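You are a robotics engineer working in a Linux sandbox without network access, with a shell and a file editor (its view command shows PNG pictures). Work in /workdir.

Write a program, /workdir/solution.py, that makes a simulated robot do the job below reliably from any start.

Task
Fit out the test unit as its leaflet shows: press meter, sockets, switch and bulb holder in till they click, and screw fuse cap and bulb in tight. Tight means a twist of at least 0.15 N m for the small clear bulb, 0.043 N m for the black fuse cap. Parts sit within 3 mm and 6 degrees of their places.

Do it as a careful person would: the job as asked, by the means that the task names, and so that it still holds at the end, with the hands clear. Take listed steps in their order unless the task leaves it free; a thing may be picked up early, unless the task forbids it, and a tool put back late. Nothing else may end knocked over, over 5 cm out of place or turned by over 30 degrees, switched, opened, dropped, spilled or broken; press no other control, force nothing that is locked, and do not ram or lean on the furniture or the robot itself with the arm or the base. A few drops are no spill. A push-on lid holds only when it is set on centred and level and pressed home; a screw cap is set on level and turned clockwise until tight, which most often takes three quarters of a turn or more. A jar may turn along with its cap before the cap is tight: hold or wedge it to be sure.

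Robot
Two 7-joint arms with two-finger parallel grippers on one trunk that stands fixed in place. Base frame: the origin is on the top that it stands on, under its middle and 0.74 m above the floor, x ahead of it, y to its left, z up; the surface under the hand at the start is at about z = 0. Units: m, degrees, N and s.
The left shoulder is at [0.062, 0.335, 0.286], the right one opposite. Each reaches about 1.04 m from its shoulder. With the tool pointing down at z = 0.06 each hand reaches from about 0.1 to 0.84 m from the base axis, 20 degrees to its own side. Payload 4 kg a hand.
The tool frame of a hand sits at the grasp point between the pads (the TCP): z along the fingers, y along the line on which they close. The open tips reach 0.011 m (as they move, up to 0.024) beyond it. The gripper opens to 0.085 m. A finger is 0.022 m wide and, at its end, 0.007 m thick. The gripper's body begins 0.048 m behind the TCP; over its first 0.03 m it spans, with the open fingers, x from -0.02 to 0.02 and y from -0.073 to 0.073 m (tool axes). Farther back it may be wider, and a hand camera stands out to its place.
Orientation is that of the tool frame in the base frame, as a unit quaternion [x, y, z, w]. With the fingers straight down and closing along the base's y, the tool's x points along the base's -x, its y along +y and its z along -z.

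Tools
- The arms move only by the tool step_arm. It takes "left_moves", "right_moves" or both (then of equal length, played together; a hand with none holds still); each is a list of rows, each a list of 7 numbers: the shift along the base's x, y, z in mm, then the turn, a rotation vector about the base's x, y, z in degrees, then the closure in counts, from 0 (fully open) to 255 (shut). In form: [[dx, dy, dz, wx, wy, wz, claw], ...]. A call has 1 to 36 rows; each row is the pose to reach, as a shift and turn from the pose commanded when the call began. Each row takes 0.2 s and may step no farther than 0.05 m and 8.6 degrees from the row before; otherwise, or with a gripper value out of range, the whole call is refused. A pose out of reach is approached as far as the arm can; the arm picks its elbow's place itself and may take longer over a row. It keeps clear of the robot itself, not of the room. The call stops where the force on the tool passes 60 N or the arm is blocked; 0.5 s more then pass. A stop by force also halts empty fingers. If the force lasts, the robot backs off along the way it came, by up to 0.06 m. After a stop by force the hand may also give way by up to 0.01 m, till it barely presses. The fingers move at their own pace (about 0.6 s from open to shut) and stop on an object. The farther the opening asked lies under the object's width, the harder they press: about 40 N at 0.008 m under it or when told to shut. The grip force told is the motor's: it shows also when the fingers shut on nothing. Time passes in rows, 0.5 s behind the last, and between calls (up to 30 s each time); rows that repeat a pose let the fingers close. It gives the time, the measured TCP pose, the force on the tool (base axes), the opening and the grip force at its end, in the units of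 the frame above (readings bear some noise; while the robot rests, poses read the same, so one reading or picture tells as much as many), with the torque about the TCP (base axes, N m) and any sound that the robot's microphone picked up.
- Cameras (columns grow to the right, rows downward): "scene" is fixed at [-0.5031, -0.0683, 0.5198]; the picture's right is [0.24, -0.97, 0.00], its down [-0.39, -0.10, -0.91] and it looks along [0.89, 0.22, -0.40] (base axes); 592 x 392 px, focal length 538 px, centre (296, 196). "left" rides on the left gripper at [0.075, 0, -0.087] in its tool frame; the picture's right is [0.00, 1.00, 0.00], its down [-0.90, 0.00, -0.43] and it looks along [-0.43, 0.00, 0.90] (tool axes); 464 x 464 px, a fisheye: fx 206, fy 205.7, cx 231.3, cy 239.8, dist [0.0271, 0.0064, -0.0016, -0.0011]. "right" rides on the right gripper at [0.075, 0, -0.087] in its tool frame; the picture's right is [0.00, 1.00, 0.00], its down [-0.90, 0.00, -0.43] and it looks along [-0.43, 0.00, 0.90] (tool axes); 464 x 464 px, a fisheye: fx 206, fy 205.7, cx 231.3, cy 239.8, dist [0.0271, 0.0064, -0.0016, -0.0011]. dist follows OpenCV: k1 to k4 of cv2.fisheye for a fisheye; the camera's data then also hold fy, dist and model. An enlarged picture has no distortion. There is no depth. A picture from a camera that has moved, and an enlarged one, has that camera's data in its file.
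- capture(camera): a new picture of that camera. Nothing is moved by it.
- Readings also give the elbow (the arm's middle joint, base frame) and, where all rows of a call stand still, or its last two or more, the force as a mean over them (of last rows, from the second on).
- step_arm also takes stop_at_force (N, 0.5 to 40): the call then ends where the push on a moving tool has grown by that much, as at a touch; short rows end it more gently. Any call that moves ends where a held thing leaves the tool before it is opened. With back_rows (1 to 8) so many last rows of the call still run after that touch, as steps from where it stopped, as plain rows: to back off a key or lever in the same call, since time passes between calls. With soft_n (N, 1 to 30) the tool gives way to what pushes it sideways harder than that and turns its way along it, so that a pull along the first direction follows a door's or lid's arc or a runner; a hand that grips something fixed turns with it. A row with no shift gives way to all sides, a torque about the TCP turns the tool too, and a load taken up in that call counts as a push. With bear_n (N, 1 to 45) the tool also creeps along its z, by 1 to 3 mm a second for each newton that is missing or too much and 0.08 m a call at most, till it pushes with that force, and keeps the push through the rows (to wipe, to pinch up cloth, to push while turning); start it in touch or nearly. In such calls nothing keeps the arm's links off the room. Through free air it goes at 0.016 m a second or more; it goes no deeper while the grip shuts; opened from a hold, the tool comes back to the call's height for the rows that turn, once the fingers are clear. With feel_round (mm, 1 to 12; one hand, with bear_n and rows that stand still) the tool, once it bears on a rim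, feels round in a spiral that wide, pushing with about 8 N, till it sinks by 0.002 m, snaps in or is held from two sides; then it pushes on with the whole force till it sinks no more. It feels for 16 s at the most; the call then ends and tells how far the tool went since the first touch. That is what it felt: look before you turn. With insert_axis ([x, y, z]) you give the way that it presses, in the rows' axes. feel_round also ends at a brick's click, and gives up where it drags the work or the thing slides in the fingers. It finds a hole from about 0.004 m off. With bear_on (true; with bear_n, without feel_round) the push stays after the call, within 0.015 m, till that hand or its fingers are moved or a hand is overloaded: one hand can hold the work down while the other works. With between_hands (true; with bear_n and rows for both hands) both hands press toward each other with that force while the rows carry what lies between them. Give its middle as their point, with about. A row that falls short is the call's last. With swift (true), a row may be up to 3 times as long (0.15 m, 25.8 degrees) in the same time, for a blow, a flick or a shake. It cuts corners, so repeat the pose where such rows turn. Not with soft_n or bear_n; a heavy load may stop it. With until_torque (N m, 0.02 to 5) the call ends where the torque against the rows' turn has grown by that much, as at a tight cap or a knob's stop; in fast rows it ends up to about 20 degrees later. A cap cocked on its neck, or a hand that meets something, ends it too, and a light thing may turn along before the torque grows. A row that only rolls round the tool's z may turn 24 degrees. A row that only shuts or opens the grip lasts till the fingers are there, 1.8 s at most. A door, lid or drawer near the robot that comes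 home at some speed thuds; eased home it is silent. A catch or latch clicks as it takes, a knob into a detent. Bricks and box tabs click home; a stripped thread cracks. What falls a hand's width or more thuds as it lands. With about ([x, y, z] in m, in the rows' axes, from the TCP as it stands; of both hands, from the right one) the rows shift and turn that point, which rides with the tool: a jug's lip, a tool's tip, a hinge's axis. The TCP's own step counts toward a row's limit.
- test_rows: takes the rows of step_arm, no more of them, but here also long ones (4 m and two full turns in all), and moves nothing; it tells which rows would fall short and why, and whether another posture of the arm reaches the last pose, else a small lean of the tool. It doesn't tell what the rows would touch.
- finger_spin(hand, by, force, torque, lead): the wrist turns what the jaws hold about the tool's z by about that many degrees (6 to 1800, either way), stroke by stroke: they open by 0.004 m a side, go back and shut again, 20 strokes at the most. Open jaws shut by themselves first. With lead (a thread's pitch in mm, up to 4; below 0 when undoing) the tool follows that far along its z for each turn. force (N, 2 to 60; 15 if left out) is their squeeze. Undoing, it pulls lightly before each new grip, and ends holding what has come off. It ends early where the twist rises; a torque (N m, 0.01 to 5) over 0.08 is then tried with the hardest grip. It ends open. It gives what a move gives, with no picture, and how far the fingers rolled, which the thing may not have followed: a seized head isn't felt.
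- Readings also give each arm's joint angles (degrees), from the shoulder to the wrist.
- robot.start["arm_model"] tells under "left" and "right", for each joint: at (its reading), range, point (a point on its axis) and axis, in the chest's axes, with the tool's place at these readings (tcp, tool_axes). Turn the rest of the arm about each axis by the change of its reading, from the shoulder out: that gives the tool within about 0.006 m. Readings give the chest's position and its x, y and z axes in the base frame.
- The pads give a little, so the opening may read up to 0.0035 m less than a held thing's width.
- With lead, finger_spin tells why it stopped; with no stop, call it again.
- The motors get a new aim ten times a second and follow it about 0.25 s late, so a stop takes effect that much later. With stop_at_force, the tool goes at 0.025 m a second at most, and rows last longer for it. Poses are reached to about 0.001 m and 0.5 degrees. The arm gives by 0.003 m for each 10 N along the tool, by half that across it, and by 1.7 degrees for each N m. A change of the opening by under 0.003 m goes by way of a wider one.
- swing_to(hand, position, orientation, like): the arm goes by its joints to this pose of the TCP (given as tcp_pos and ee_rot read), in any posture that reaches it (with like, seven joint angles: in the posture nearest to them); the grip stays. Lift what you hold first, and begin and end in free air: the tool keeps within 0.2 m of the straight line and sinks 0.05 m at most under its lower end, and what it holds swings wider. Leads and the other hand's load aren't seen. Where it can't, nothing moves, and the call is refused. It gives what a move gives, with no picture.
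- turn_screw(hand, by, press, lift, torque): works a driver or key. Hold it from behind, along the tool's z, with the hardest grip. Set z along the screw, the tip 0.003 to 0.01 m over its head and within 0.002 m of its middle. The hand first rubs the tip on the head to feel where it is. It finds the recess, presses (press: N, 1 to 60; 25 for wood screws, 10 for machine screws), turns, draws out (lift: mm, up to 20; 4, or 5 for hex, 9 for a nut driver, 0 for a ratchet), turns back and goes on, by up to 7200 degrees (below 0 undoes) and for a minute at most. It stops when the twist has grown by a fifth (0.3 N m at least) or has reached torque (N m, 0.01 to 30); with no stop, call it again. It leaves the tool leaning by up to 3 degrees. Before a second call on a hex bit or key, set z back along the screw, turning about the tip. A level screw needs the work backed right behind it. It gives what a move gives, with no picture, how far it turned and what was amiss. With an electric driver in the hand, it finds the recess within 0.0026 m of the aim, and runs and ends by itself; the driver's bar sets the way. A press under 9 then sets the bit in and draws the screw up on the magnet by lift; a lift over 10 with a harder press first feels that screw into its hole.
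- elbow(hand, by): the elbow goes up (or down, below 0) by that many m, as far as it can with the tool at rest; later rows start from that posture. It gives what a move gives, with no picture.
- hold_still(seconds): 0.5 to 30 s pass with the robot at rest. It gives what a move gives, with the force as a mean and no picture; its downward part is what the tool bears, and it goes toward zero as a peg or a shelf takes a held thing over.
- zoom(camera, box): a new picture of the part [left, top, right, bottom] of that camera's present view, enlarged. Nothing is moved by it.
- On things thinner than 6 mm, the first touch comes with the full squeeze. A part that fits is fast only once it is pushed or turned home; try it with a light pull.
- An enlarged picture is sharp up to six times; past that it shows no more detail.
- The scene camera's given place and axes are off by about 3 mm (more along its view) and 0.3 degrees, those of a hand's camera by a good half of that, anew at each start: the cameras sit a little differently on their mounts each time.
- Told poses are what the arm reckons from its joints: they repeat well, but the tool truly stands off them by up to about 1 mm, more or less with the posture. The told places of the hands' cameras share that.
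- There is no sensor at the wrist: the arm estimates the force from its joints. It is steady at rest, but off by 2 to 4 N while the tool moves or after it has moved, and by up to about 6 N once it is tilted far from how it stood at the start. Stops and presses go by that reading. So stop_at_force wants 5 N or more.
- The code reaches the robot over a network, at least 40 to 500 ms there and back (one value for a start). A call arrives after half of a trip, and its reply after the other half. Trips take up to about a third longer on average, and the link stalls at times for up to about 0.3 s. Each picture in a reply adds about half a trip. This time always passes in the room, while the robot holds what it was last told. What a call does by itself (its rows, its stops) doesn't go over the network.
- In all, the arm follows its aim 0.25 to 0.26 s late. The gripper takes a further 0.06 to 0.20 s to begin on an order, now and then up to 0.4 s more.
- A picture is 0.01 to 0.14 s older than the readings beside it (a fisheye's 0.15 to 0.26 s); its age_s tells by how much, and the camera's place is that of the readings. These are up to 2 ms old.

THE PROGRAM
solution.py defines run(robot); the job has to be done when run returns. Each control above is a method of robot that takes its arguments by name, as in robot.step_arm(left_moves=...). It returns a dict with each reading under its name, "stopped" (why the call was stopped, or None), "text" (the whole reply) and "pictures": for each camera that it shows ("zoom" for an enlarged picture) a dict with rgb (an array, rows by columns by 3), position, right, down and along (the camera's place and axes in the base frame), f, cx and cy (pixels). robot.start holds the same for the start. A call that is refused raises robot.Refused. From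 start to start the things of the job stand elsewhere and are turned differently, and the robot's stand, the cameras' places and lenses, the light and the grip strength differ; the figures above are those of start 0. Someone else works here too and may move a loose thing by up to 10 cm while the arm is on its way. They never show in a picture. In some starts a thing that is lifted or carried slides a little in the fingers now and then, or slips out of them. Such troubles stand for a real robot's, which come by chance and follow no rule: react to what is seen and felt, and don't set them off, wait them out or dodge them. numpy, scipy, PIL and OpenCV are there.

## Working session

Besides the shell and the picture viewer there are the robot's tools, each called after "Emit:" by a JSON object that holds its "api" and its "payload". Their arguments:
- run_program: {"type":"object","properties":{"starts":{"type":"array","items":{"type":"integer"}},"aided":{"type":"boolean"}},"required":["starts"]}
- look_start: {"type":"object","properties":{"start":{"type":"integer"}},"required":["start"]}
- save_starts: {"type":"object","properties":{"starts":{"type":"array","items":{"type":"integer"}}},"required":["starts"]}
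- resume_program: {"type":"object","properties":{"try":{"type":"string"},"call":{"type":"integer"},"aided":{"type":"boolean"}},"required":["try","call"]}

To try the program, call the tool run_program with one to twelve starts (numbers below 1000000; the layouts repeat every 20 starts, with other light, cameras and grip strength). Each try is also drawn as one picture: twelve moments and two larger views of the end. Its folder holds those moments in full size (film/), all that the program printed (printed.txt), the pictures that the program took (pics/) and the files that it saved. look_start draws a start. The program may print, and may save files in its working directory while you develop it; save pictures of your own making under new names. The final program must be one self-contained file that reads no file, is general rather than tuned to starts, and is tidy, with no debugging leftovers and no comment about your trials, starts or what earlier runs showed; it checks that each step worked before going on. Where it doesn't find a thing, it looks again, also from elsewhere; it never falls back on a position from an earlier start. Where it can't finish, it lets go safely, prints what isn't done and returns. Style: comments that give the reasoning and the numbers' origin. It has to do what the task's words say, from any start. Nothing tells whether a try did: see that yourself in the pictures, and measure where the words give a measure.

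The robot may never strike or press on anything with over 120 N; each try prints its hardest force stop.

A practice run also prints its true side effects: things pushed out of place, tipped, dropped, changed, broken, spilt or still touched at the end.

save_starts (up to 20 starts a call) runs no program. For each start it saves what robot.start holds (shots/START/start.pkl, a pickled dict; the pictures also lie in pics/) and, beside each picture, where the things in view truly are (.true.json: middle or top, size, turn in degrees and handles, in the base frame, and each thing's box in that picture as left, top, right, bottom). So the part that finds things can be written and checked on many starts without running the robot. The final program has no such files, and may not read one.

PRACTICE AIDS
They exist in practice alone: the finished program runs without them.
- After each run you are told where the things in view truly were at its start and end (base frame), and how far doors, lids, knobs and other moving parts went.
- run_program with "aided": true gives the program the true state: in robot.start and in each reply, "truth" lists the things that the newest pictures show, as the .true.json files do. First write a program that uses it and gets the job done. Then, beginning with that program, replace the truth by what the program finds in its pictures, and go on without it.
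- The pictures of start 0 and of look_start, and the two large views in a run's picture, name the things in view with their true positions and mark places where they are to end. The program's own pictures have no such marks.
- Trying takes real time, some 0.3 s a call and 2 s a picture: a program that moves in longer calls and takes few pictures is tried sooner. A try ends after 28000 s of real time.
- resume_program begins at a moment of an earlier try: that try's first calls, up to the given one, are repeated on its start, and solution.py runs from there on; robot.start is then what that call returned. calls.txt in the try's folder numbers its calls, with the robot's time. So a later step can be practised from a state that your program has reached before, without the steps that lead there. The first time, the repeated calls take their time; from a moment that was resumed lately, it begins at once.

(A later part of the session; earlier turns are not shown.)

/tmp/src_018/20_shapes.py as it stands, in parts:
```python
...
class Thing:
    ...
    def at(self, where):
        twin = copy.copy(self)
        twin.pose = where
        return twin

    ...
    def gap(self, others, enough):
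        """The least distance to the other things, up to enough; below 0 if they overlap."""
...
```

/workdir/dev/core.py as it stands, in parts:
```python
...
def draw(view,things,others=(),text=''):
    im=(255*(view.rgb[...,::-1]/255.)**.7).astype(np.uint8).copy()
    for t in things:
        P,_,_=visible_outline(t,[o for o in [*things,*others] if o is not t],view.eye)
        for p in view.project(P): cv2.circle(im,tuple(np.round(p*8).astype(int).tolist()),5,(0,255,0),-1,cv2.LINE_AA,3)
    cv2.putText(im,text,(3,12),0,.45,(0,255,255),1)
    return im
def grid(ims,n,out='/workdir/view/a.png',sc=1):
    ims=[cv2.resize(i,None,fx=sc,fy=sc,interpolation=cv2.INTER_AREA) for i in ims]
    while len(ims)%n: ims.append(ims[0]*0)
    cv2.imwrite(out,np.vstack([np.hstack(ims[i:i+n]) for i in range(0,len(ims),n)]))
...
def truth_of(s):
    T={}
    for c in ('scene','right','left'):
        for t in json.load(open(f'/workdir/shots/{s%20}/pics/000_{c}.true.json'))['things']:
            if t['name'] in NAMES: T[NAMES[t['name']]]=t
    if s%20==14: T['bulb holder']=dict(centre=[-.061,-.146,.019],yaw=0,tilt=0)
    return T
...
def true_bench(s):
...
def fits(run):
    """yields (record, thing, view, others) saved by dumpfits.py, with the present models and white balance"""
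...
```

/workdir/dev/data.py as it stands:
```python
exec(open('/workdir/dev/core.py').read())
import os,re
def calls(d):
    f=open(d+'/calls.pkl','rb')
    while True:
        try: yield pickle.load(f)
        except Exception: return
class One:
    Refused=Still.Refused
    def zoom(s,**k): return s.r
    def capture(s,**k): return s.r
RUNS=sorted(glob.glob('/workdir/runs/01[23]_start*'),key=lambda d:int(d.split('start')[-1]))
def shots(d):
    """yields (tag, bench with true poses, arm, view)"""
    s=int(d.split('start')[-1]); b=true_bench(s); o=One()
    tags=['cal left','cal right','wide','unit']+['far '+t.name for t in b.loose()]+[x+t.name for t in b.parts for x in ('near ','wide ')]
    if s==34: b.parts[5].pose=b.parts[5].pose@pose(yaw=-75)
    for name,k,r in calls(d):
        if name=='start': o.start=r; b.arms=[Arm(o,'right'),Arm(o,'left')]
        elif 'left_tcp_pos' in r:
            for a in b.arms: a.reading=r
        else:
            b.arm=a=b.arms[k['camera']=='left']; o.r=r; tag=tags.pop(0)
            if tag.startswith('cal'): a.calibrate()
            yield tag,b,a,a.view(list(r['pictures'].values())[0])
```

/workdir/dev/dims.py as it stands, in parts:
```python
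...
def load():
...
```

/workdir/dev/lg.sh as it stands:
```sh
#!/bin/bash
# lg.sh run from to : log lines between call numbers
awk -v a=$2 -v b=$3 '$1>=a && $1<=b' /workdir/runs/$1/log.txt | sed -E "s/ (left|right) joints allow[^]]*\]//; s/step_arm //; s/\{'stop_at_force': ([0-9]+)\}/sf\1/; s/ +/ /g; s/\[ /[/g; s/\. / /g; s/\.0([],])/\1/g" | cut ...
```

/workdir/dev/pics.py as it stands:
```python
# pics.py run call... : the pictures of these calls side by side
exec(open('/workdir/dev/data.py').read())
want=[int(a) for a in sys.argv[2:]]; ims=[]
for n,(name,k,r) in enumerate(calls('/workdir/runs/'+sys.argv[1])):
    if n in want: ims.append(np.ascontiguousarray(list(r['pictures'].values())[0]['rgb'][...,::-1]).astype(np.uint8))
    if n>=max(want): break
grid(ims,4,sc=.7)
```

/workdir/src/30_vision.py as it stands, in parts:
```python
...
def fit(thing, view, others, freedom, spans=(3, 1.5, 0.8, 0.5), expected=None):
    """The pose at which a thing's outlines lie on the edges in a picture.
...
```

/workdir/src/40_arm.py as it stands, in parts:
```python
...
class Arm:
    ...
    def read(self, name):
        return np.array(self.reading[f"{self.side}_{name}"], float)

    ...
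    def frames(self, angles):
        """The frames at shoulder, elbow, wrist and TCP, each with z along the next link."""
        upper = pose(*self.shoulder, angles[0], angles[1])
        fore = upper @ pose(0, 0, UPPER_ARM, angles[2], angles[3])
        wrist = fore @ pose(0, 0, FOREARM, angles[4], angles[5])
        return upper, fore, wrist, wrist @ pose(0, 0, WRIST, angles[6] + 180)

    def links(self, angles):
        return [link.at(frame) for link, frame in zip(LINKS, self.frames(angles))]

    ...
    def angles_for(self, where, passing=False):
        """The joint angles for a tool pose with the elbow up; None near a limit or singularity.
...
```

View /workdir/view/a.png

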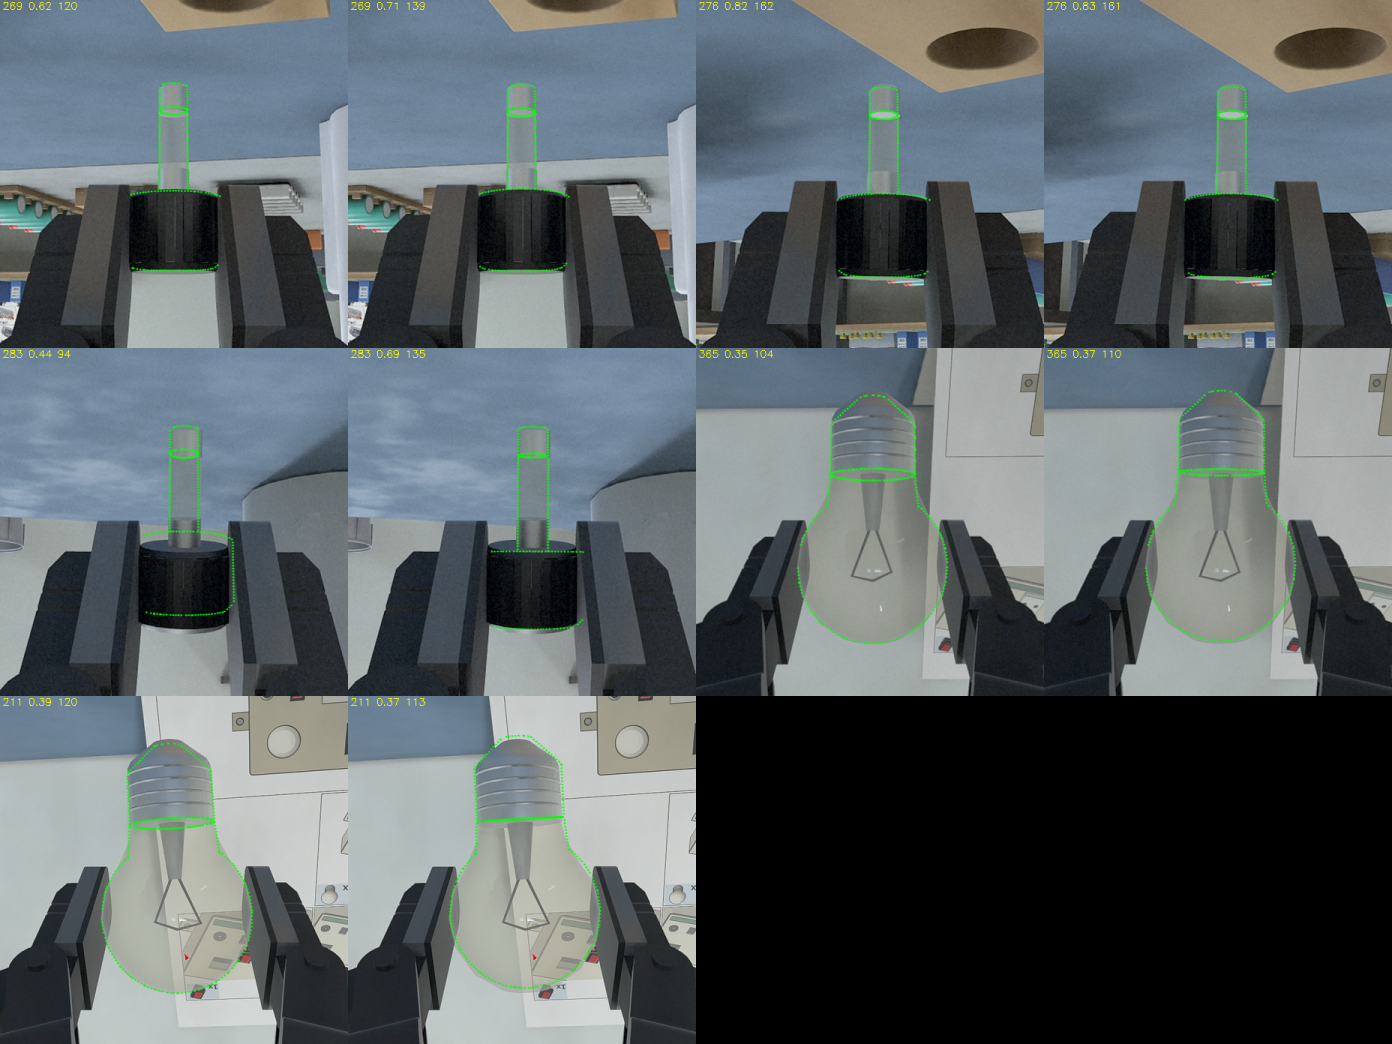

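```bash
cd /workdir && export OMP_NUM_THREADS=1 OPENBLAS_NUM_THREADS=1 && python - <<'E'
exec(open('/workdir/dev/core.py').read())
T=truth_of(0); print(T['fuse cap']); print(T['bulb'])
ims=[]
for run in ('018_start96',):
  for n,g in itertools.groupby(fits(run),key=lambda x:x[0]['n']):
    e,t,v,o=list(g)[0]
    if e['who']=='measure_held' and n in (269,283,357):
        m=fit(t,v,o,*e['a']); im=draw(v,[t.at(m.where)],o) if n!=283 else draw(v,[],o)
        ims.append(cv2.resize(im[90:400,150:310],None,fx=3,fy=3,interpolation=cv2.INTER_CUBIC))
grid(ims,3)
E
cat /tmp/d1.log
```

```text
{'name': 'black fuse cap', 'centre': [0.206, -0.162, 0.017], 'size': [0.016, 0.016, 0.033], 'yaw': -82.0, 'tilt': 0, 'foot_top_z': [0.0, 0.033]}
{'name': 'small clear bulb', 'centre': [0.104, 0.074, 0.037], 'size': [0.045, 0.045, 0.074], 'yaw': 65.0, 'tilt': 0, 'foot_top_z': [0.0, 0.074], 'box': [26, 35, 67, 76]}
015_start58 93
```

View /workdir/view/a.png

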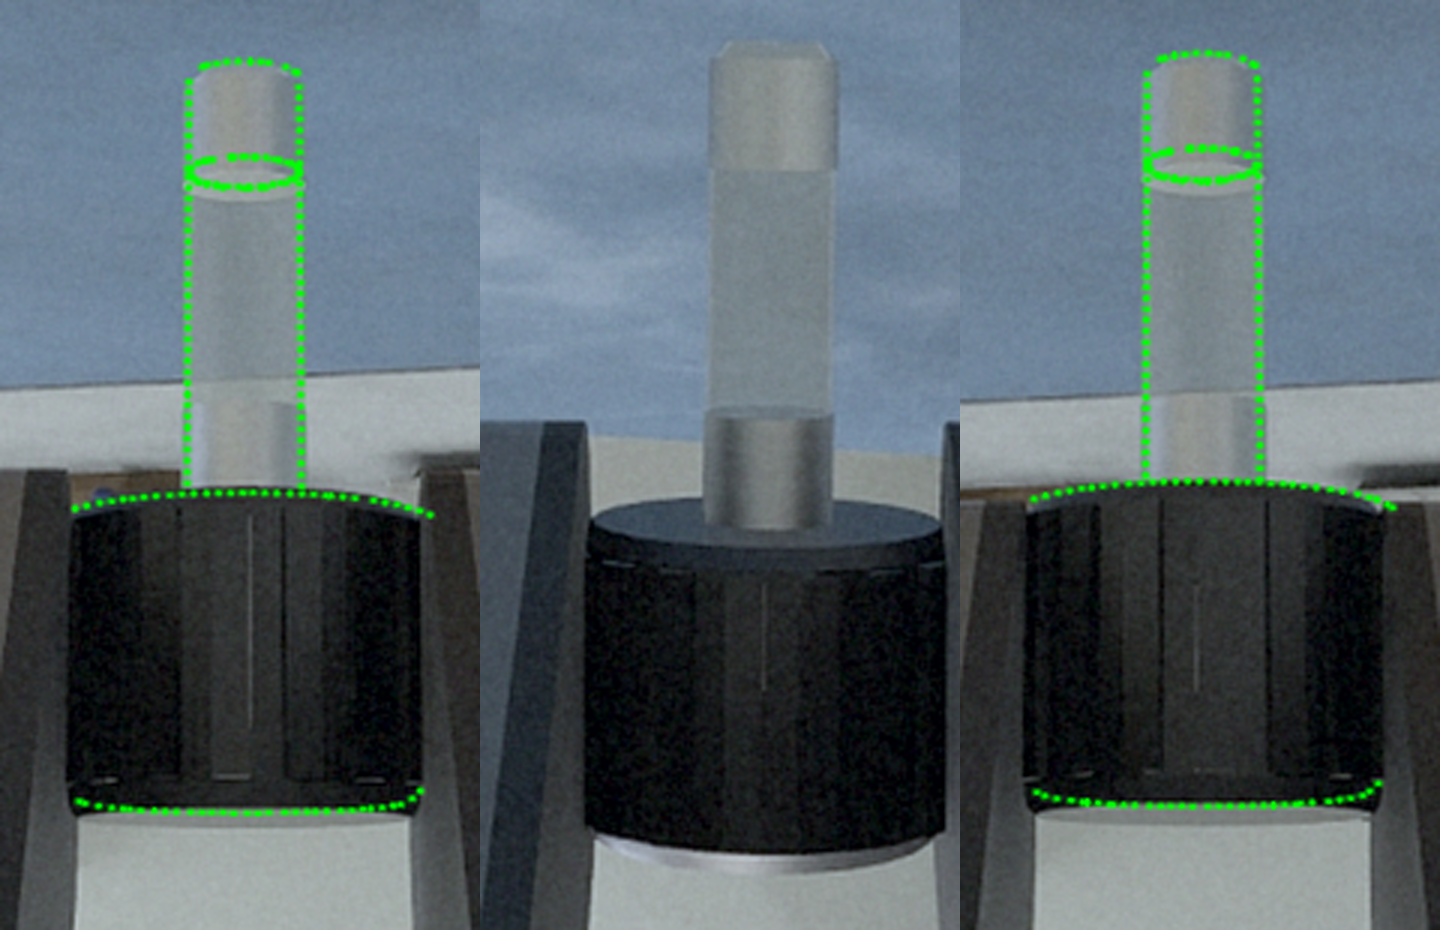

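```bash
cd /workdir && dev/lg.sh 018_start95 168 204 170 | grep -v " rec "; cat dev/postures.py; cat dev/t_plan.py; cat dev/fake.py | head -90
```

```text
168 t362 refine unit True 0.88 [0.2 0.2 -0.4 0 -0.1 -0 ] 
169 t362 refine switch True 1.00 [0.2 -0.3 1.3 0.1 0.1 0.8] true[0 -1 -2.] tilt 0
169 t362 look at [243 -91 14.]
170 t366  l 12 [38.8 -95.1 114.5] F [1.1 0.2 -0.7] w 30.0 0.0 q [76 32 -23 106 17 46 -8]
176 t366 scan puzzles [] missing ['fuse cap']
176 t366 look at [160 180 10.]
177 t383  l 17 [427.5 73.5 329.9] F [-0.1 0.7 -1 ] w 30.0 0.1 q [32 19 -4 79 1 82 -1]
178 t386  swing_to l [306.3 352 876.4] F [1.2 1.3 0.3] w 30.0 0.0 q [-4 -12 0 21 1 106 0]
179 t389  swing_to r [348.6 13.3 330.4] F [-1.3 2.8 -0.2] w 30.0 0.0 q [49 19 -1 79 1 82 0]
180 t392  r 11 [62.1 147.4 246.6] F [0.4 3.2 1.8] w 30.0 0.1 q [77 27 -20 84 10 70 2]
182 t392 scan puzzles [('fuse cap', 0.39, [-357, -129, 9])] missing ['fuse cap']
182 t392 look at [445 141 10.]
183 t399  r 10 [343.3 143 247.4] F [-0.2 1.4 1.7] w 30.0 0.1 q [53 36 -11 67 6 78 17]
184 t399 scan puzzles [] missing ['fuse cap']
184 t399 look at [-355 -131 9.]
185 t407  r 22 [293.9 -9.1 210.9] F [1.6 1 2.4] w 30.0 0.1 q [64 18 13 104 -5 58 -77]
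186 t412  r 18 [-161.7 -197.4 109.3] F [-0.5 2.3 0.8] w 30.0 0.1 q [125 17 -28 136 16 30 -107]
187 t412 look at [-355 -131 9.]
188 t428  r 22 [-201.9 -173.1 155.2] F [-0.5 2.4 1.3] w 30.0 0.0 q [96 31 -73 123 38 54 24]
189 t430  r 6 [-212.7 -165.8 162.5] F [-0.1 2 0.9] w 30.0 0.2 q [94 42 -84 120 47 64 58]
190 t433  elbow r {'by': 0.11468909465123375} [-212.5 -165.9 162.4] F [-0.9 1.6 1.2] w 30.0 0.0 q [135 14 -16 121 6 45 105] right hand out of reach, approached as far as 
191 t433 look at [-355 -131 9.]
192 t450  r 22 [-170.2 -192 136.4] F [-1.9 1.6 1.1] w 30.0 0.0 q [156 11 8 132 -3 37 -48]
193 t451  r 6 [-160.3 -197.4 109.7] F [1.4 1.5 -0.2] w 30.0 0.0 q [154 14 6 137 -4 30 -84]
197 t451 scan puzzles [('bulb holder', 0.49, [-324, -185, 20]), ('bulb', 0.48, [-212, -267, 37])] missing ['fuse cap']
197 t451 look at [300 -47 10.]
198 t474  r 19 [321.2 -152.7 247.5] F [3.2 1 0.6] w 30.0 0.0 q [143 -20 93 114 22 66 -39]
199 t476  elbow r {'by': 0.04469497089519427} [320.9 -152.5 247.4] F [2.8 0.7 -1.6] w 30.0 0.2 q [147 -12 105 115 13 63 -27] right hand out of reach, approached as far as
201 t476 scan puzzles [] missing []
201 t476 look at [243 -91 14.]
202 t480  r 12 [249.6 -51.6 198.7] F [-0.3 2.7 1.1] w 30.0 0.1 q [176 -35 95 117 39 65 -70] right hand out of reach, approached as far as the arm can: row 5 (row 5: joint
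202 t480 SETBACK the hand was stopped on its way (None)
202 t480 look at [243 -91 14.]
203 t482  r 11 [286.9 -46 186.2] F [-0.5 1.5 3.2] w 30.0 0.1 q [176 -44 92 114 48 71 -59] right hand out of reach, approached as far as the arm can: row 3 (row 3: joint 1
203 t482 SETBACK the hand was stopped on its way (None)
203 t482 look at [243 -91 14.]
204 t484  r 22 [288.3 -44.6 192.1] F [-0.3 0.2 1.5] w 30.0 0.0 q [176 -44 91 114 49 72 -59] right hand out of reach, approached as far as the arm can: row 1 (row 1: joint
204 t484 SETBACK the hand was stopped on its way (stopped in row 2 (right hand): the arm was blocked (upper arm on something outside); the commanded pose is now the measu
204 t484 look at [243 -91 14.]
exec(open('/workdir/dev/data.py').read())
out=[]
for d in sorted(sum((glob.glob(f'/workdir/runs/{r}_*') for r in sys.argv[1:]),[])):
    for n,(name,k,r) in enumerate(calls(d)):
        if name=='start': o=One(); o.start=r; A={s:Arm(o,s) for s in ('left','right')}; continue
        if isinstance(r,str) or 'left_tcp_pos' not in r: continue
        h=k.get('hand') or ('left' if 'left_moves' in k else 'right'); a=A[h]; q0,P0=a.angles,a.pose
        for x in A.values(): x.reading=r
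        out.append((d[-11:],n,name,h,q0,P0,k,a.angles,a.pose))
pickle.dump(out,open('/tmp/postures.pkl','wb'))
# planner alone: how many moves from any way of lying to the seat
exec(open('/workdir/dev/core.py').read())
def bench(s):
    b=true_bench(s); b.bare=apply(b.unit.pose,[[-600,-380,0],[600,-380,0],[600,400,0],[-600,400,0]])[:,:2]
    if s==5: p=b.parts[6]; p.pose=p.resting(pose(372,-32,0,-21.6,77))
    return b
def solve(b,p):
    pl=Planner(b); out=[]; t0=time.process_time()
    for _ in range(6):
        m=pl.next_move(p)
        if not m: out.append('STUCK'); break
        g=m.grasp; out.append('%s%s%s(%.1f,%.0f,%.0f)'%('' if m.part is p else m.part.name+':',m.arm.side[0],m.target.host.name[0].upper() if m.target.host else round(tilt_of(m.target.where)),g.cost,m.source.cost,m.target.cost)); b.arm=m.arm
        m.part.pose=m.target.where if m.target.host else m.part.resting(m.target.where)
        if 105<tilt_of(m.part.pose)<115: W=m.part.pose; F=pose(*m.part.middle,heading_of(W[:3,2])); m.part.pose=m.part.resting(F@pose(pitch=m.part.fallen[0][0]-110)@inv(F)@W)
        if m.target.host is b.unit: break
    else: out.append('LOOP')
    return ' '.join(out)+' %.0fs'%(time.process_time()-t0)
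def seat(b,p): p.pose=b.unit.pose@p.seat; p.fitted=True
if sys.argv[1]=='starts':
    for s in map(int,sys.argv[2:]):
        b=bench(s); o=[]
        for p in b.parts:
            r=solve(b,p); seat(b,p)
            if r.count(' ')>1 or 'STUCK' in r: o.append(p.name+' '+r)
        print(s,o,flush=True)
else:
    for seed in map(int,sys.argv[2:]):
      rng=np.random.default_rng(seed)
      for i in (0,1,3,4,5,6):
        for tilt,spin in parts_in_order()[i].fallen[:3]:
            s=rng.integers(20); b=bench(s); p=b.parts[i]
            for q in b.parts[:i]: seat(b,q)
            c0=p.middle
            while 1:
                c=c0+(b.unit.middle-c0)*rng.uniform()+rng.normal(0,30,3); G=list(b.guesses(p,c,[(tilt,spin)])); p.pose=pose(*c)@pose(yaw=rng.uniform(0,360))@pose(*-c)@G[0].pose
                if p.gap(b.things(p,b.table),5)>-.5: break
            print(seed,s,p.name,tilt,spin,p.middle.round(),'gap%.0f'%p.gap(b.things(p,b.table),50),solve(b,p),flush=True)
# kinematic stand-in robot with flat-colour rendering: catches program errors and planning gaps offline
exec(open('/workdir/dev/core.py').read())
class Fake:
    class Refused(Exception): pass
    def __init__(s,start):
        s.w=true_bench(start); s.t=0; s.n=0; s.pics=0; s.log=[]
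        s.arm={a.side:a for a in s.w.arms}
        s.pose={k:a.pose for k,a in s.arm.items()}; s.q={k:a.angles for k,a in s.arm.items()}
        s.width={k:85.3 for k in s.arm}; s.held={k:None for k in s.arm}
        s.start=dict(s.reply(),pictures=s.w.arms[0].robot.start['pictures'])
        s.w.table=Thing('table',[box((-900,900),(-600,900),(-40,0),TABLE)],s.w.unit.pose)
        s.least=99
    def reply(s,text='',stopped=None):
        r=dict(text=text,stopped=stopped,pictures={},time_s=s.t); s.n+=1
        for k,a in s.arm.items():
            r[k+'_tcp_pos']=s.pose[k][:3,3]/1000; r[k+'_ee_rot']=Rotation.from_matrix(s.pose[k][:3,:3]).as_quat()
            r[k+'_joint angles']=s.q[k]*a.senses; r[k+'_gripper_width']=s.width[k]/1000; r[k+'_wrist_force']=[0,0,0]; r[k+'_gripper_force']=30.*bool(s.held[k])
        return r
    def put(s,k,P):
        s.pose[k]=P; q=s.arm[k].angles_for(P)
        if q is not None: s.q[k]=q
        if s.held[k]: s.held[k][0].pose=P@s.held[k][1]
    def floor(s,p):
        for host,seat,up in ((s.w.unit,p.seat,p.thread.turns*p.thread.pitch if p.thread else 0),(s.w.stand,p.nest,0)):
            if seat is not None and norm((host.pose@seat)[:2,3]-p.pose[:2,3])<1.5: return p.pose[2,3]-seat[2,3]-up,host
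        if p.gap([s.w.unit,s.w.stand],1)<0: return -.1,None
        return apply(p.pose,p.corners)[:,2].min() if tilt_of(p.pose)>1 else p.pose[2,3],None
    def step_arm(s,left_moves=None,right_moves=None,**o):
        k='left' if left_moves else 'right'; rows=np.array(left_moves or right_moves,float); P0=s.pose[k]
        d=np.diff(np.vstack([np.zeros(7),rows]),axis=0)
        if len(rows)>36 or norm(d[:,:3],axis=1).max()>50 or norm(d[:,3:6],axis=1).max()>11: raise s.Refused('rows')
        s.t+=.8
        for r in rows:
            s.t+=.2; s.put(k,moved(P0,r[:6])); w=np.interp(-r[6],np.negative(COUNTS),OPENINGS); h=s.held[k]
            if h and w>s.width[k]: s.held[k]=h=None
            if not h and w<s.width[k]-.5:
                for x in np.arange(s.width[k],w,-.5):
                    F=Thing('f',fingers(x),s.pose[k]); hit=[p for p in s.w.parts if F.gap([p],1)<=0]
                    if hit: s.held[k]=h=(hit[0],inv(s.pose[k])@hit[0].pose); s.width[k]=x; break
            if not h: s.width[k]=w
            g=hand_model(round(s.width[k])).at(s.pose[k])
            for t in s.w.things(*([h[0]] if h else [])):
                x=g.gap([t],5); s.least=min(s.least,x)
                if x<0: print('   COLLISION',k,t.name,round(x,1)); return s.reply(stopped='force')
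            if h and 'stop_at_force' in o and r[2]<0:
                f,host=s.floor(h[0])
                if f<=0: s.put(k,shifted(s.pose[k],-f*UP)); return s.reply("on the row's line "+('heard: snap' if host is s.w.unit and not h[0].thread else ''),'touch')
        return s.reply()
    def swing_to(s,hand,position,orientation,like=None):
        q=np.array(like)*s.arm[hand].senses; s.t+=abs(q-s.q[hand]).max()/20
        s.put(hand,moved(np.eye(4),np.r_[1000*np.array(position),Rotation.from_quat(orientation).as_rotvec(degrees=True)])); s.q[hand]=q
        return s.reply()
    def elbow(s,**k): return s.reply()
    def hold_still(s,**k): return s.reply()
    def finger_spin(s,hand,**k):
        h=s.held[hand]; n=0
        if h:
            n=360*h[0].thread.turns; s.put(hand,shifted(s.pose[hand],-UP*n/360*h[0].thread.pitch)); s.held[hand]=None; s.width[hand]+=8; s.t+=n/12
        return s.reply(f'fingers rolled: {n}\nstopped: the twist at the wrist rose to the torque asked for','torque')
    def shoot(s,k,pic,C):
        s.pics+=1; s.t+=.5
        pic=dict(pic,position=C[:3,3]/1000,right=C[:3,0],down=C[:3,1],along=C[:3,2],rgb=np.zeros((464,464,3)))
        v=View(pic,C); rays=v.rays(np.stack(np.meshgrid(*[np.arange(464.)]*2),-1).reshape(-1,2))
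        things=s.w.things()+[hand_model(round(s.width[j])).at(s.pose[j]) for j in s.arm]+[l for j in s.arm for l in s.arm[j].links(s.q[j])]
        best=np.full(len(rays),np.inf,np.float32); rgb=np.full((len(rays),3),90.)
        for t in things:
            e,r=apply(inv(t.pose),v.eye),rays@t.pose[:3,:3]
            c=t.centre-e; sub=np.flatnonzero(c@c-(r@c)**2<t.radius**2)
            for so in t.solids if len(sub) else ():
                d=so.entry(e,r[sub]); m=d<best[sub]; best[sub[m]]=d[m]; rgb[sub[m]]=so.colour
        pic['rgb']=(255*cv2.GaussianBlur((rgb.reshape(464,464,3)/255)**2.2,(0,0),.9)**(1/2.2)+np.random.normal(0,1.5,(464,464,3))).clip(0,255).astype(np.uint8)
        return pic
    def capture(s,camera):
        a=s.arm[camera]; return dict(pictures={camera:s.shoot(camera,a.lens,s.pose[camera]@a.mount)})
    def zoom(s,camera,box):
        a=s.arm[camera]; v=View(a.lens,s.pose[camera]@a.mount); b=np.array(box,float).reshape(2,2)
        r=v.rays(np.array([[x,y] for x in np.linspace(*b[:,0],5) for y in np.linspace(*b[:,1],5)]))@v.camera[:3,:3]; q=r[:,:2]/r[:,2:]; f=464/np.ptp(q,axis=0).max(); c=232-f*(q.min(0)+q.max(0))/2
        return dict(pictures=dict(zoom=s.shoot(camera,dict(f=f,cx=c[0],cy=c[1]),v.camera)))
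if __name__=='__main__':
    exec(open('/workdir/dev/rec.py').read()); exec(open('/workdir/dev/hooks.py').read())
    for s in map(int,sys.argv[1:]):
        _Rec.out=f'/tmp/fake{s}.log'; open(_Rec.out,'w'); _Rec.n=0
        print('== start',s); t0=time.process_time(); R=Fake(s); run(R,False); print('   calls',R.n,'pics',R.pics,'time',round(R.t),'cpu',round(time.process_time()-t0),'least gap',round(R.least,1),'moves',[' '.join(l.split('[')[0].split()[3:]) for l in open(_Rec.out) if 'MOVE' in l and '> unit' not in l],flush=True)
```

```bash
cd /workdir && export OMP_NUM_THREADS=1 OPENBLAS_NUM_THREADS=1 && python dev/postures.py 017 018 && cat > /tmp/p2.py <<'E'
exec(open('/workdir/dev/core.py').read())
out=pickle.load(open('/tmp/postures.pkl','rb')); b=true_bench(0); A={a.side:a for a in b.arms}
rows=[]; B={}
for d,n,name,h,q0,P0,k,q,P in out:
    if name!='step_arm': continue
    a=A[h]; pl=a.angles_for(P,True)
    if pl is None: continue
    s=int(d.split('start')[-1])%20
    if s not in B: B[s]=true_bench(s)
    off=norm(a.frames(pl)[1][:3,3]-a.frames(q)[1][:3,3])
    wall=min(l.gap([B[s].wall,B[s].leaflet],150) for l in a.links(q))
    rows.append((off,wall,d,n,h,len(k[h+'_moves']),q0.round().astype(int).tolist(),q.round().astype(int).tolist(),pl.round().astype(int).tolist()[:2]))
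o=np.array([r[0] for r in rows]); print(len(o),np.percentile(o,[50,90,99,99.9]))
ok=[r for r in rows if not (r[2].endswith(('95','56','62')))]
for r in sorted(ok,reverse=True)[:14]: print('%.0f wall %.0f'%r[:2],*r[2:])
print()
for r in sorted(ok,key=lambda r:r[1])[:10]: print('%.0f wall %.0f'%r[:2],*r[2:])
L=np.array([r[8] for r in ok]); H=np.array([r[4]=='left' for r in ok])
print('lean',np.percentile(L[:,1],[0,.1,1,5]),'heading right',np.percentile(L[~H,0],[0,.1,1,99,99.9,100]),'left',np.percentile(L[H,0],[0,.1,1,99,99.9,100]))
E
python /tmp/p2.py; cat /tmp/d1.log
```

```text
4418 [ 24.77  71.72 162.83 270.32]
258 wall 150 018_start96 240 left 22 [-52, 29, -8, 118, -9, 37, -64] [49, 58, -66, 112, 13, 38, 60] [9, 36]
241 wall 150 017_start72 2 left 1 [-104, -34, 72, 96, 32, 96, 148] [-104, -34, 72, 96, 32, 96, 148] [9, 2]
240 wall 150 018_start96 2 left 3 [-113, -38, 79, 102, 37, 86, 141] [-112, -35, 76, 95, 34, 94, 144] [5, 5]
226 wall 150 017_start29 2 left 1 [46, 38, -92, 87, 38, 93, 136] [45, 37, -92, 84, 38, 96, 137] [-4, 11]
223 wall 150 018_start82 2 left 3 [-114, -35, 83, 102, 35, 84, 143] [-113, -33, 79, 94, 32, 92, 146] [4, 6]
204 wall 121 018_start96 241 left 9 [49, 58, -66, 112, 13, 38, 60] [36, 87, -68, 60, 18, 92, 95] [13, 70]
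186 wall 150 017_start63 146 left 5 [1, 34, -63, 136, 54, 39, 65] [10, 30, -75, 132, 43, 47, 75] [-46, 11]
183 wall 150 018_start93 288 left 10 [-1, 33, 28, 100, -17, 46, -22] [-32, 50, 53, 106, -16, 34, -70] [1, 40]
182 wall 150 017_start63 145 left 2 [1, 34, -63, 136, 54, 39, 65] [1, 34, -63, 136, 54, 39, 65] [-46, 18]
175 wall 150 018_start82 217 left 13 [-76, 34, 31, 114, -9, 7, -21] [-93, 89, 77, 47, -20, 74, -91] [-73, 75]
167 wall 150 018_start83 137 left 20 [12, 63, 10, 63, -36, 99, -28] [-35, 49, 49, 103, -9, 39, -81] [-5, 41]
166 wall 150 017_start54 2 left 1 [38, 26, -86, 86, 26, 92, 134] [38, 26, -86, 86, 26, 92, 134] [-18, 7]
166 wall 150 018_start82 223 left 5 [-91, 93, 75, 43, -19, 75, -96] [-92, 89, 75, 45, -17, 75, -92] [-73, 76]
163 wall 150 018_start82 220 left 3 [-92, 89, 76, 47, -19, 74, -91] [-91, 92, 75, 44, -19, 75, -94] [-73, 79]

111 wall 7 017_start59 1 right 1 [-33, 19, 70, 88, -18, 86, -142] [-33, 19, 70, 88, -18, 86, -142] [19, 8]
133 wall 19 018_start93 237 right 20 [69, 46, 9, 87, -2, 66, 14] [25, 76, 47, 57, -4, 25, -59] [42, 67]
81 wall 28 018_start82 61 left 17 [-26, 64, -25, 69, -29, 28, 81] [-25, 66, -25, 69, -30, 27, 83] [-37, 63]
81 wall 28 018_start82 62 left 2 [-25, 66, -25, 69, -30, 27, 83] [-25, 66, -25, 69, -30, 27, 83] [-37, 63]
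50 wall 29 017_start30 109 left 18 [-67, 50, -16, 83, 15, 38, 4] [-67, 51, -15, 83, 15, 37, 3] [-76, 50]
50 wall 30 017_start30 110 left 2 [-67, 51, -15, 83, 15, 37, 3] [-67, 51, -15, 83, 15, 37, 3] [-76, 50]
56 wall 32 018_start91 119 right 2 [15, 52, -18, 82, 16, 64, -7] [15, 52, -18, 82, 16, 64, -7] [5, 51]
56 wall 33 018_start91 117 right 5 [17, 43, -20, 86, 15, 64, -7] [15, 50, -18, 82, 16, 66, -7] [5, 50]
56 wall 33 018_start91 118 right 17 [15, 50, -18, 82, 16, 66, -7] [15, 52, -18, 82, 16, 64, -7] [5, 51]
13 wall 34 018_start96 280 right 4 [41, 53, -5, 92, 19, 81, 10] [40, 54, -4, 91, 18, 81, 10] [38, 54]
lean [-7.    3.93  9.   16.  ] heading right [-15.   -11.64  24.16  92.   132.   132.  ] left [-149.   -101.    -92.     40.24   68.22  100.  ]
015_start58 93
```

```bash
cd /workdir && ps aux | grep dumpfits | head -3; cat /tmp/d1.log; grep -n DROP runs/018_start87/log.txt; dev/lg.sh 018_start87 318 480 150 | grep -E " rec |scan|SETB" | head -50
```

```text
agent     7056  0.0  0.0   4320  2604 ?        S    22:33   0:00 grep dumpfits
015_start58 93
46:41 t102 DROP meter
210:186 t344 DROP fuse cap
359:320 t652 DROP bulb
320 t652 SETBACK let fall on purpose
324 t655 rec 1 [124 116 15.] bulb 0.48 [146 109 0 -0 0 0.] true[35 2 56.] tilt 0
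324 t655 scan puzzles [('bulb', 0.48, [146, 109, 37])] missing ['bulb']
326 t660 rec 1 [146 109 37.] bulb 0.50 [185 127 10 149 77 -0.] true[27 -35 74.] tilt 0
328 t666 rec 2 [146 109 37.] bulb -0.58 [188 104 0 -0 -0 0.] true[-7 7 56.] tilt 0
330 t666 rec 1 [327 186 71.] bulb -0.22 [377 135 67 135 77 -0.] true[-171 -49 18.] tilt 0
331 t666 rec 1 [194 128 71.] bulb 0.43 [222 78 67 130 77 -0.] true[-17 5 18.] tilt 0
331 t666 scan puzzles [('bulb', 0.43, [198, 106, 75])] missing ['bulb']
336 t688 scan puzzles [] missing ['bulb']
338 t692 rec 1 [198 106 75.] bulb 0.37 [232 109 67 179 77 -0.] true[-14 1 18.] tilt 0
340 t696 rec 2 [198 106 75.] bulb 0.37 [227 99 66 159 77 0.] true[-12 -1 18.] tilt 0
342 t702 rec 3 [198 106 75.] bulb 0.43 [174 138 37 -71 30 -6.] true[-2 -11 24.] tilt 0
344 t702 rec 1 [197 89 71.] bulb 0.40 [185 136 -0 1 0 -0.] true[-4 -25 56.] tilt 0
345 t702 rec 1 [156 195 15.] bulb 0.53 [178 242 11 -102 77 -0.] true[10 -95 74.] tilt 0
345 t702 scan puzzles [('bulb', 0.4, [185, 136, 37]), ('bulb', 0.53, [171, 206, 19])] missing ['bulb']
351 t737 rec 1 [233 36 15.] bulb 0.34 [245 34 11 131 77 0.] true[-41 50 74.] tilt 0
351 t737 scan puzzles [('bulb', 0.34, [222, 61, 19])] missing ['bulb']
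353 t744 rec 1 [171 206 19.] bulb -5.41 [159 150 11 16 77 -0.] true[-13 -49 74.] tilt 0
354 t744 scan puzzles [] missing ['bulb']
359 t760 scan puzzles [] missing ['bulb']
361 t766 rec 1 [185 136 37.] bulb 0.20 [177 116 67 29 77 -0.] true[-28 -22 18.] tilt 0
363 t766 rec 1 [266 147 71.] bulb -0.75 [234 191 66 -14 77 0.] true[-88 -71 18.] tilt 0
364 t766 rec 1 [304 101 71.] bulb -0.38 [262 53 66 66 77 -0.] true[-96 25 18.] tilt 0
365 t766 rec 1 [145 64 43.] bulb 0.54 [134 60 0 0 -0 -0.] true[47 51 56.] tilt 0
365 t766 scan puzzles [('bulb', 0.54, [134, 60, 37])] missing ['bulb']
367 t776 scan puzzles [] missing ['bulb']
369 t782 rec 1 [134 60 37.] bulb -0.07 [144 100 0 -0 -0 -0.] true[37 11 56.] tilt 0
371 t782 rec 1 [106 128 15.] bulb 0.52 [131 126 -0 -1 0 -0.] true[50 -16 56.] tilt 0
371 t782 scan puzzles [('bulb', 0.52, [131, 127, 37])] missing ['bulb']
373 t788 scan puzzles [] missing ['bulb']
376 t795 rec 1 [222 61 19.] bulb -1.45 [220 101 15 -102 77 -0.] true[-32 46 70.] tilt 0
377 t795 scan puzzles [] missing ['bulb']
380 t802 rec 1 [310 62 71.] bulb 0.10 [315 24 56 -0 0 0.] true[-134 87 0.] tilt 0
380 t802 scan puzzles [] missing ['bulb']
386 t821 rec 1 [181 117 71.] bulb 0.02 [214 108 67 -180 77 -0.] true[4 3 18.] tilt 0
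386 t821 scan puzzles [] missing ['bulb']
392 t837 rec 1 [336 52 15.] bulb 0.14 [372 59 11 -61 77 0.] true[-208 83 74.] tilt 0
392 t837 scan puzzles [] missing ['bulb']
392 t837 SETBACK it was not found
395 t842 rec 1 [164 164 15.] bulb 0.61 [174 146 -0 -0 0 0.] true[7 -35 56.] tilt 0
395 t842 scan puzzles [] missing []
398 t852 rec 1 [174 146 37.] bulb 0.14 [239 204 11 -110 77 -0.] true[-45 -59 74.] tilt 0
401 t858 rec 1 [309 77 71.] bulb -0.38 [256 38 67 57 77 0.] true[-95 43 18.] tilt 0
402 t858 rec 1 [88 85 15.] bulb 0.50 [137 99 -0 1 -0 -0.] true[44 12 56.] tilt 0
402 t858 scan puzzles [('bulb', 0.5, [137, 99, 37])] missing ['bulb']
404 t866 scan puzzles [] missing ['bulb']
407 t874 rec 1 [137 99 37.] bulb -0.49 [182 103 0 -0 -0 0.] true[-1 8 56.] tilt 0
409 t874 rec 1 [193 81 71.] bulb 0.36 [183 128 -0 0 -0 -0.] true[-2 -17 56.] tilt 0
409 t874 scan puzzles [('bulb', 0.36, [183, 128, 37])] missing ['bulb']
416 t894 rec 1 [51 -195 15.] bulb 0.16 [50 -238 11 44 77 -0.] true[105 324 74.] tilt 0
```

```bash
cd /workdir && export OMP_NUM_THREADS=1 OPENBLAS_NUM_THREADS=1 && time python dev/grab.py 018_start87 324 326 328 330 331 338 340 342 344 345 351 365 371 386 395 402 409 && python dev/pics.py 018_start87 323 324 326 328 331 338 340 342 344 345 365 386
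```

```text
meter: let fall on purpose
black socket: it is no longer where it was seen
fuse cap: let fall on purpose
bulb: let fall on purpose
bulb: it was not found
[324, 326, 328, 330, 331, 338, 340, 342, 344, 345, 351, 365, 371, 386, 395, 402, 409]
real	2m50.666s
user	2m44.327s
sys	0m3.781s
```

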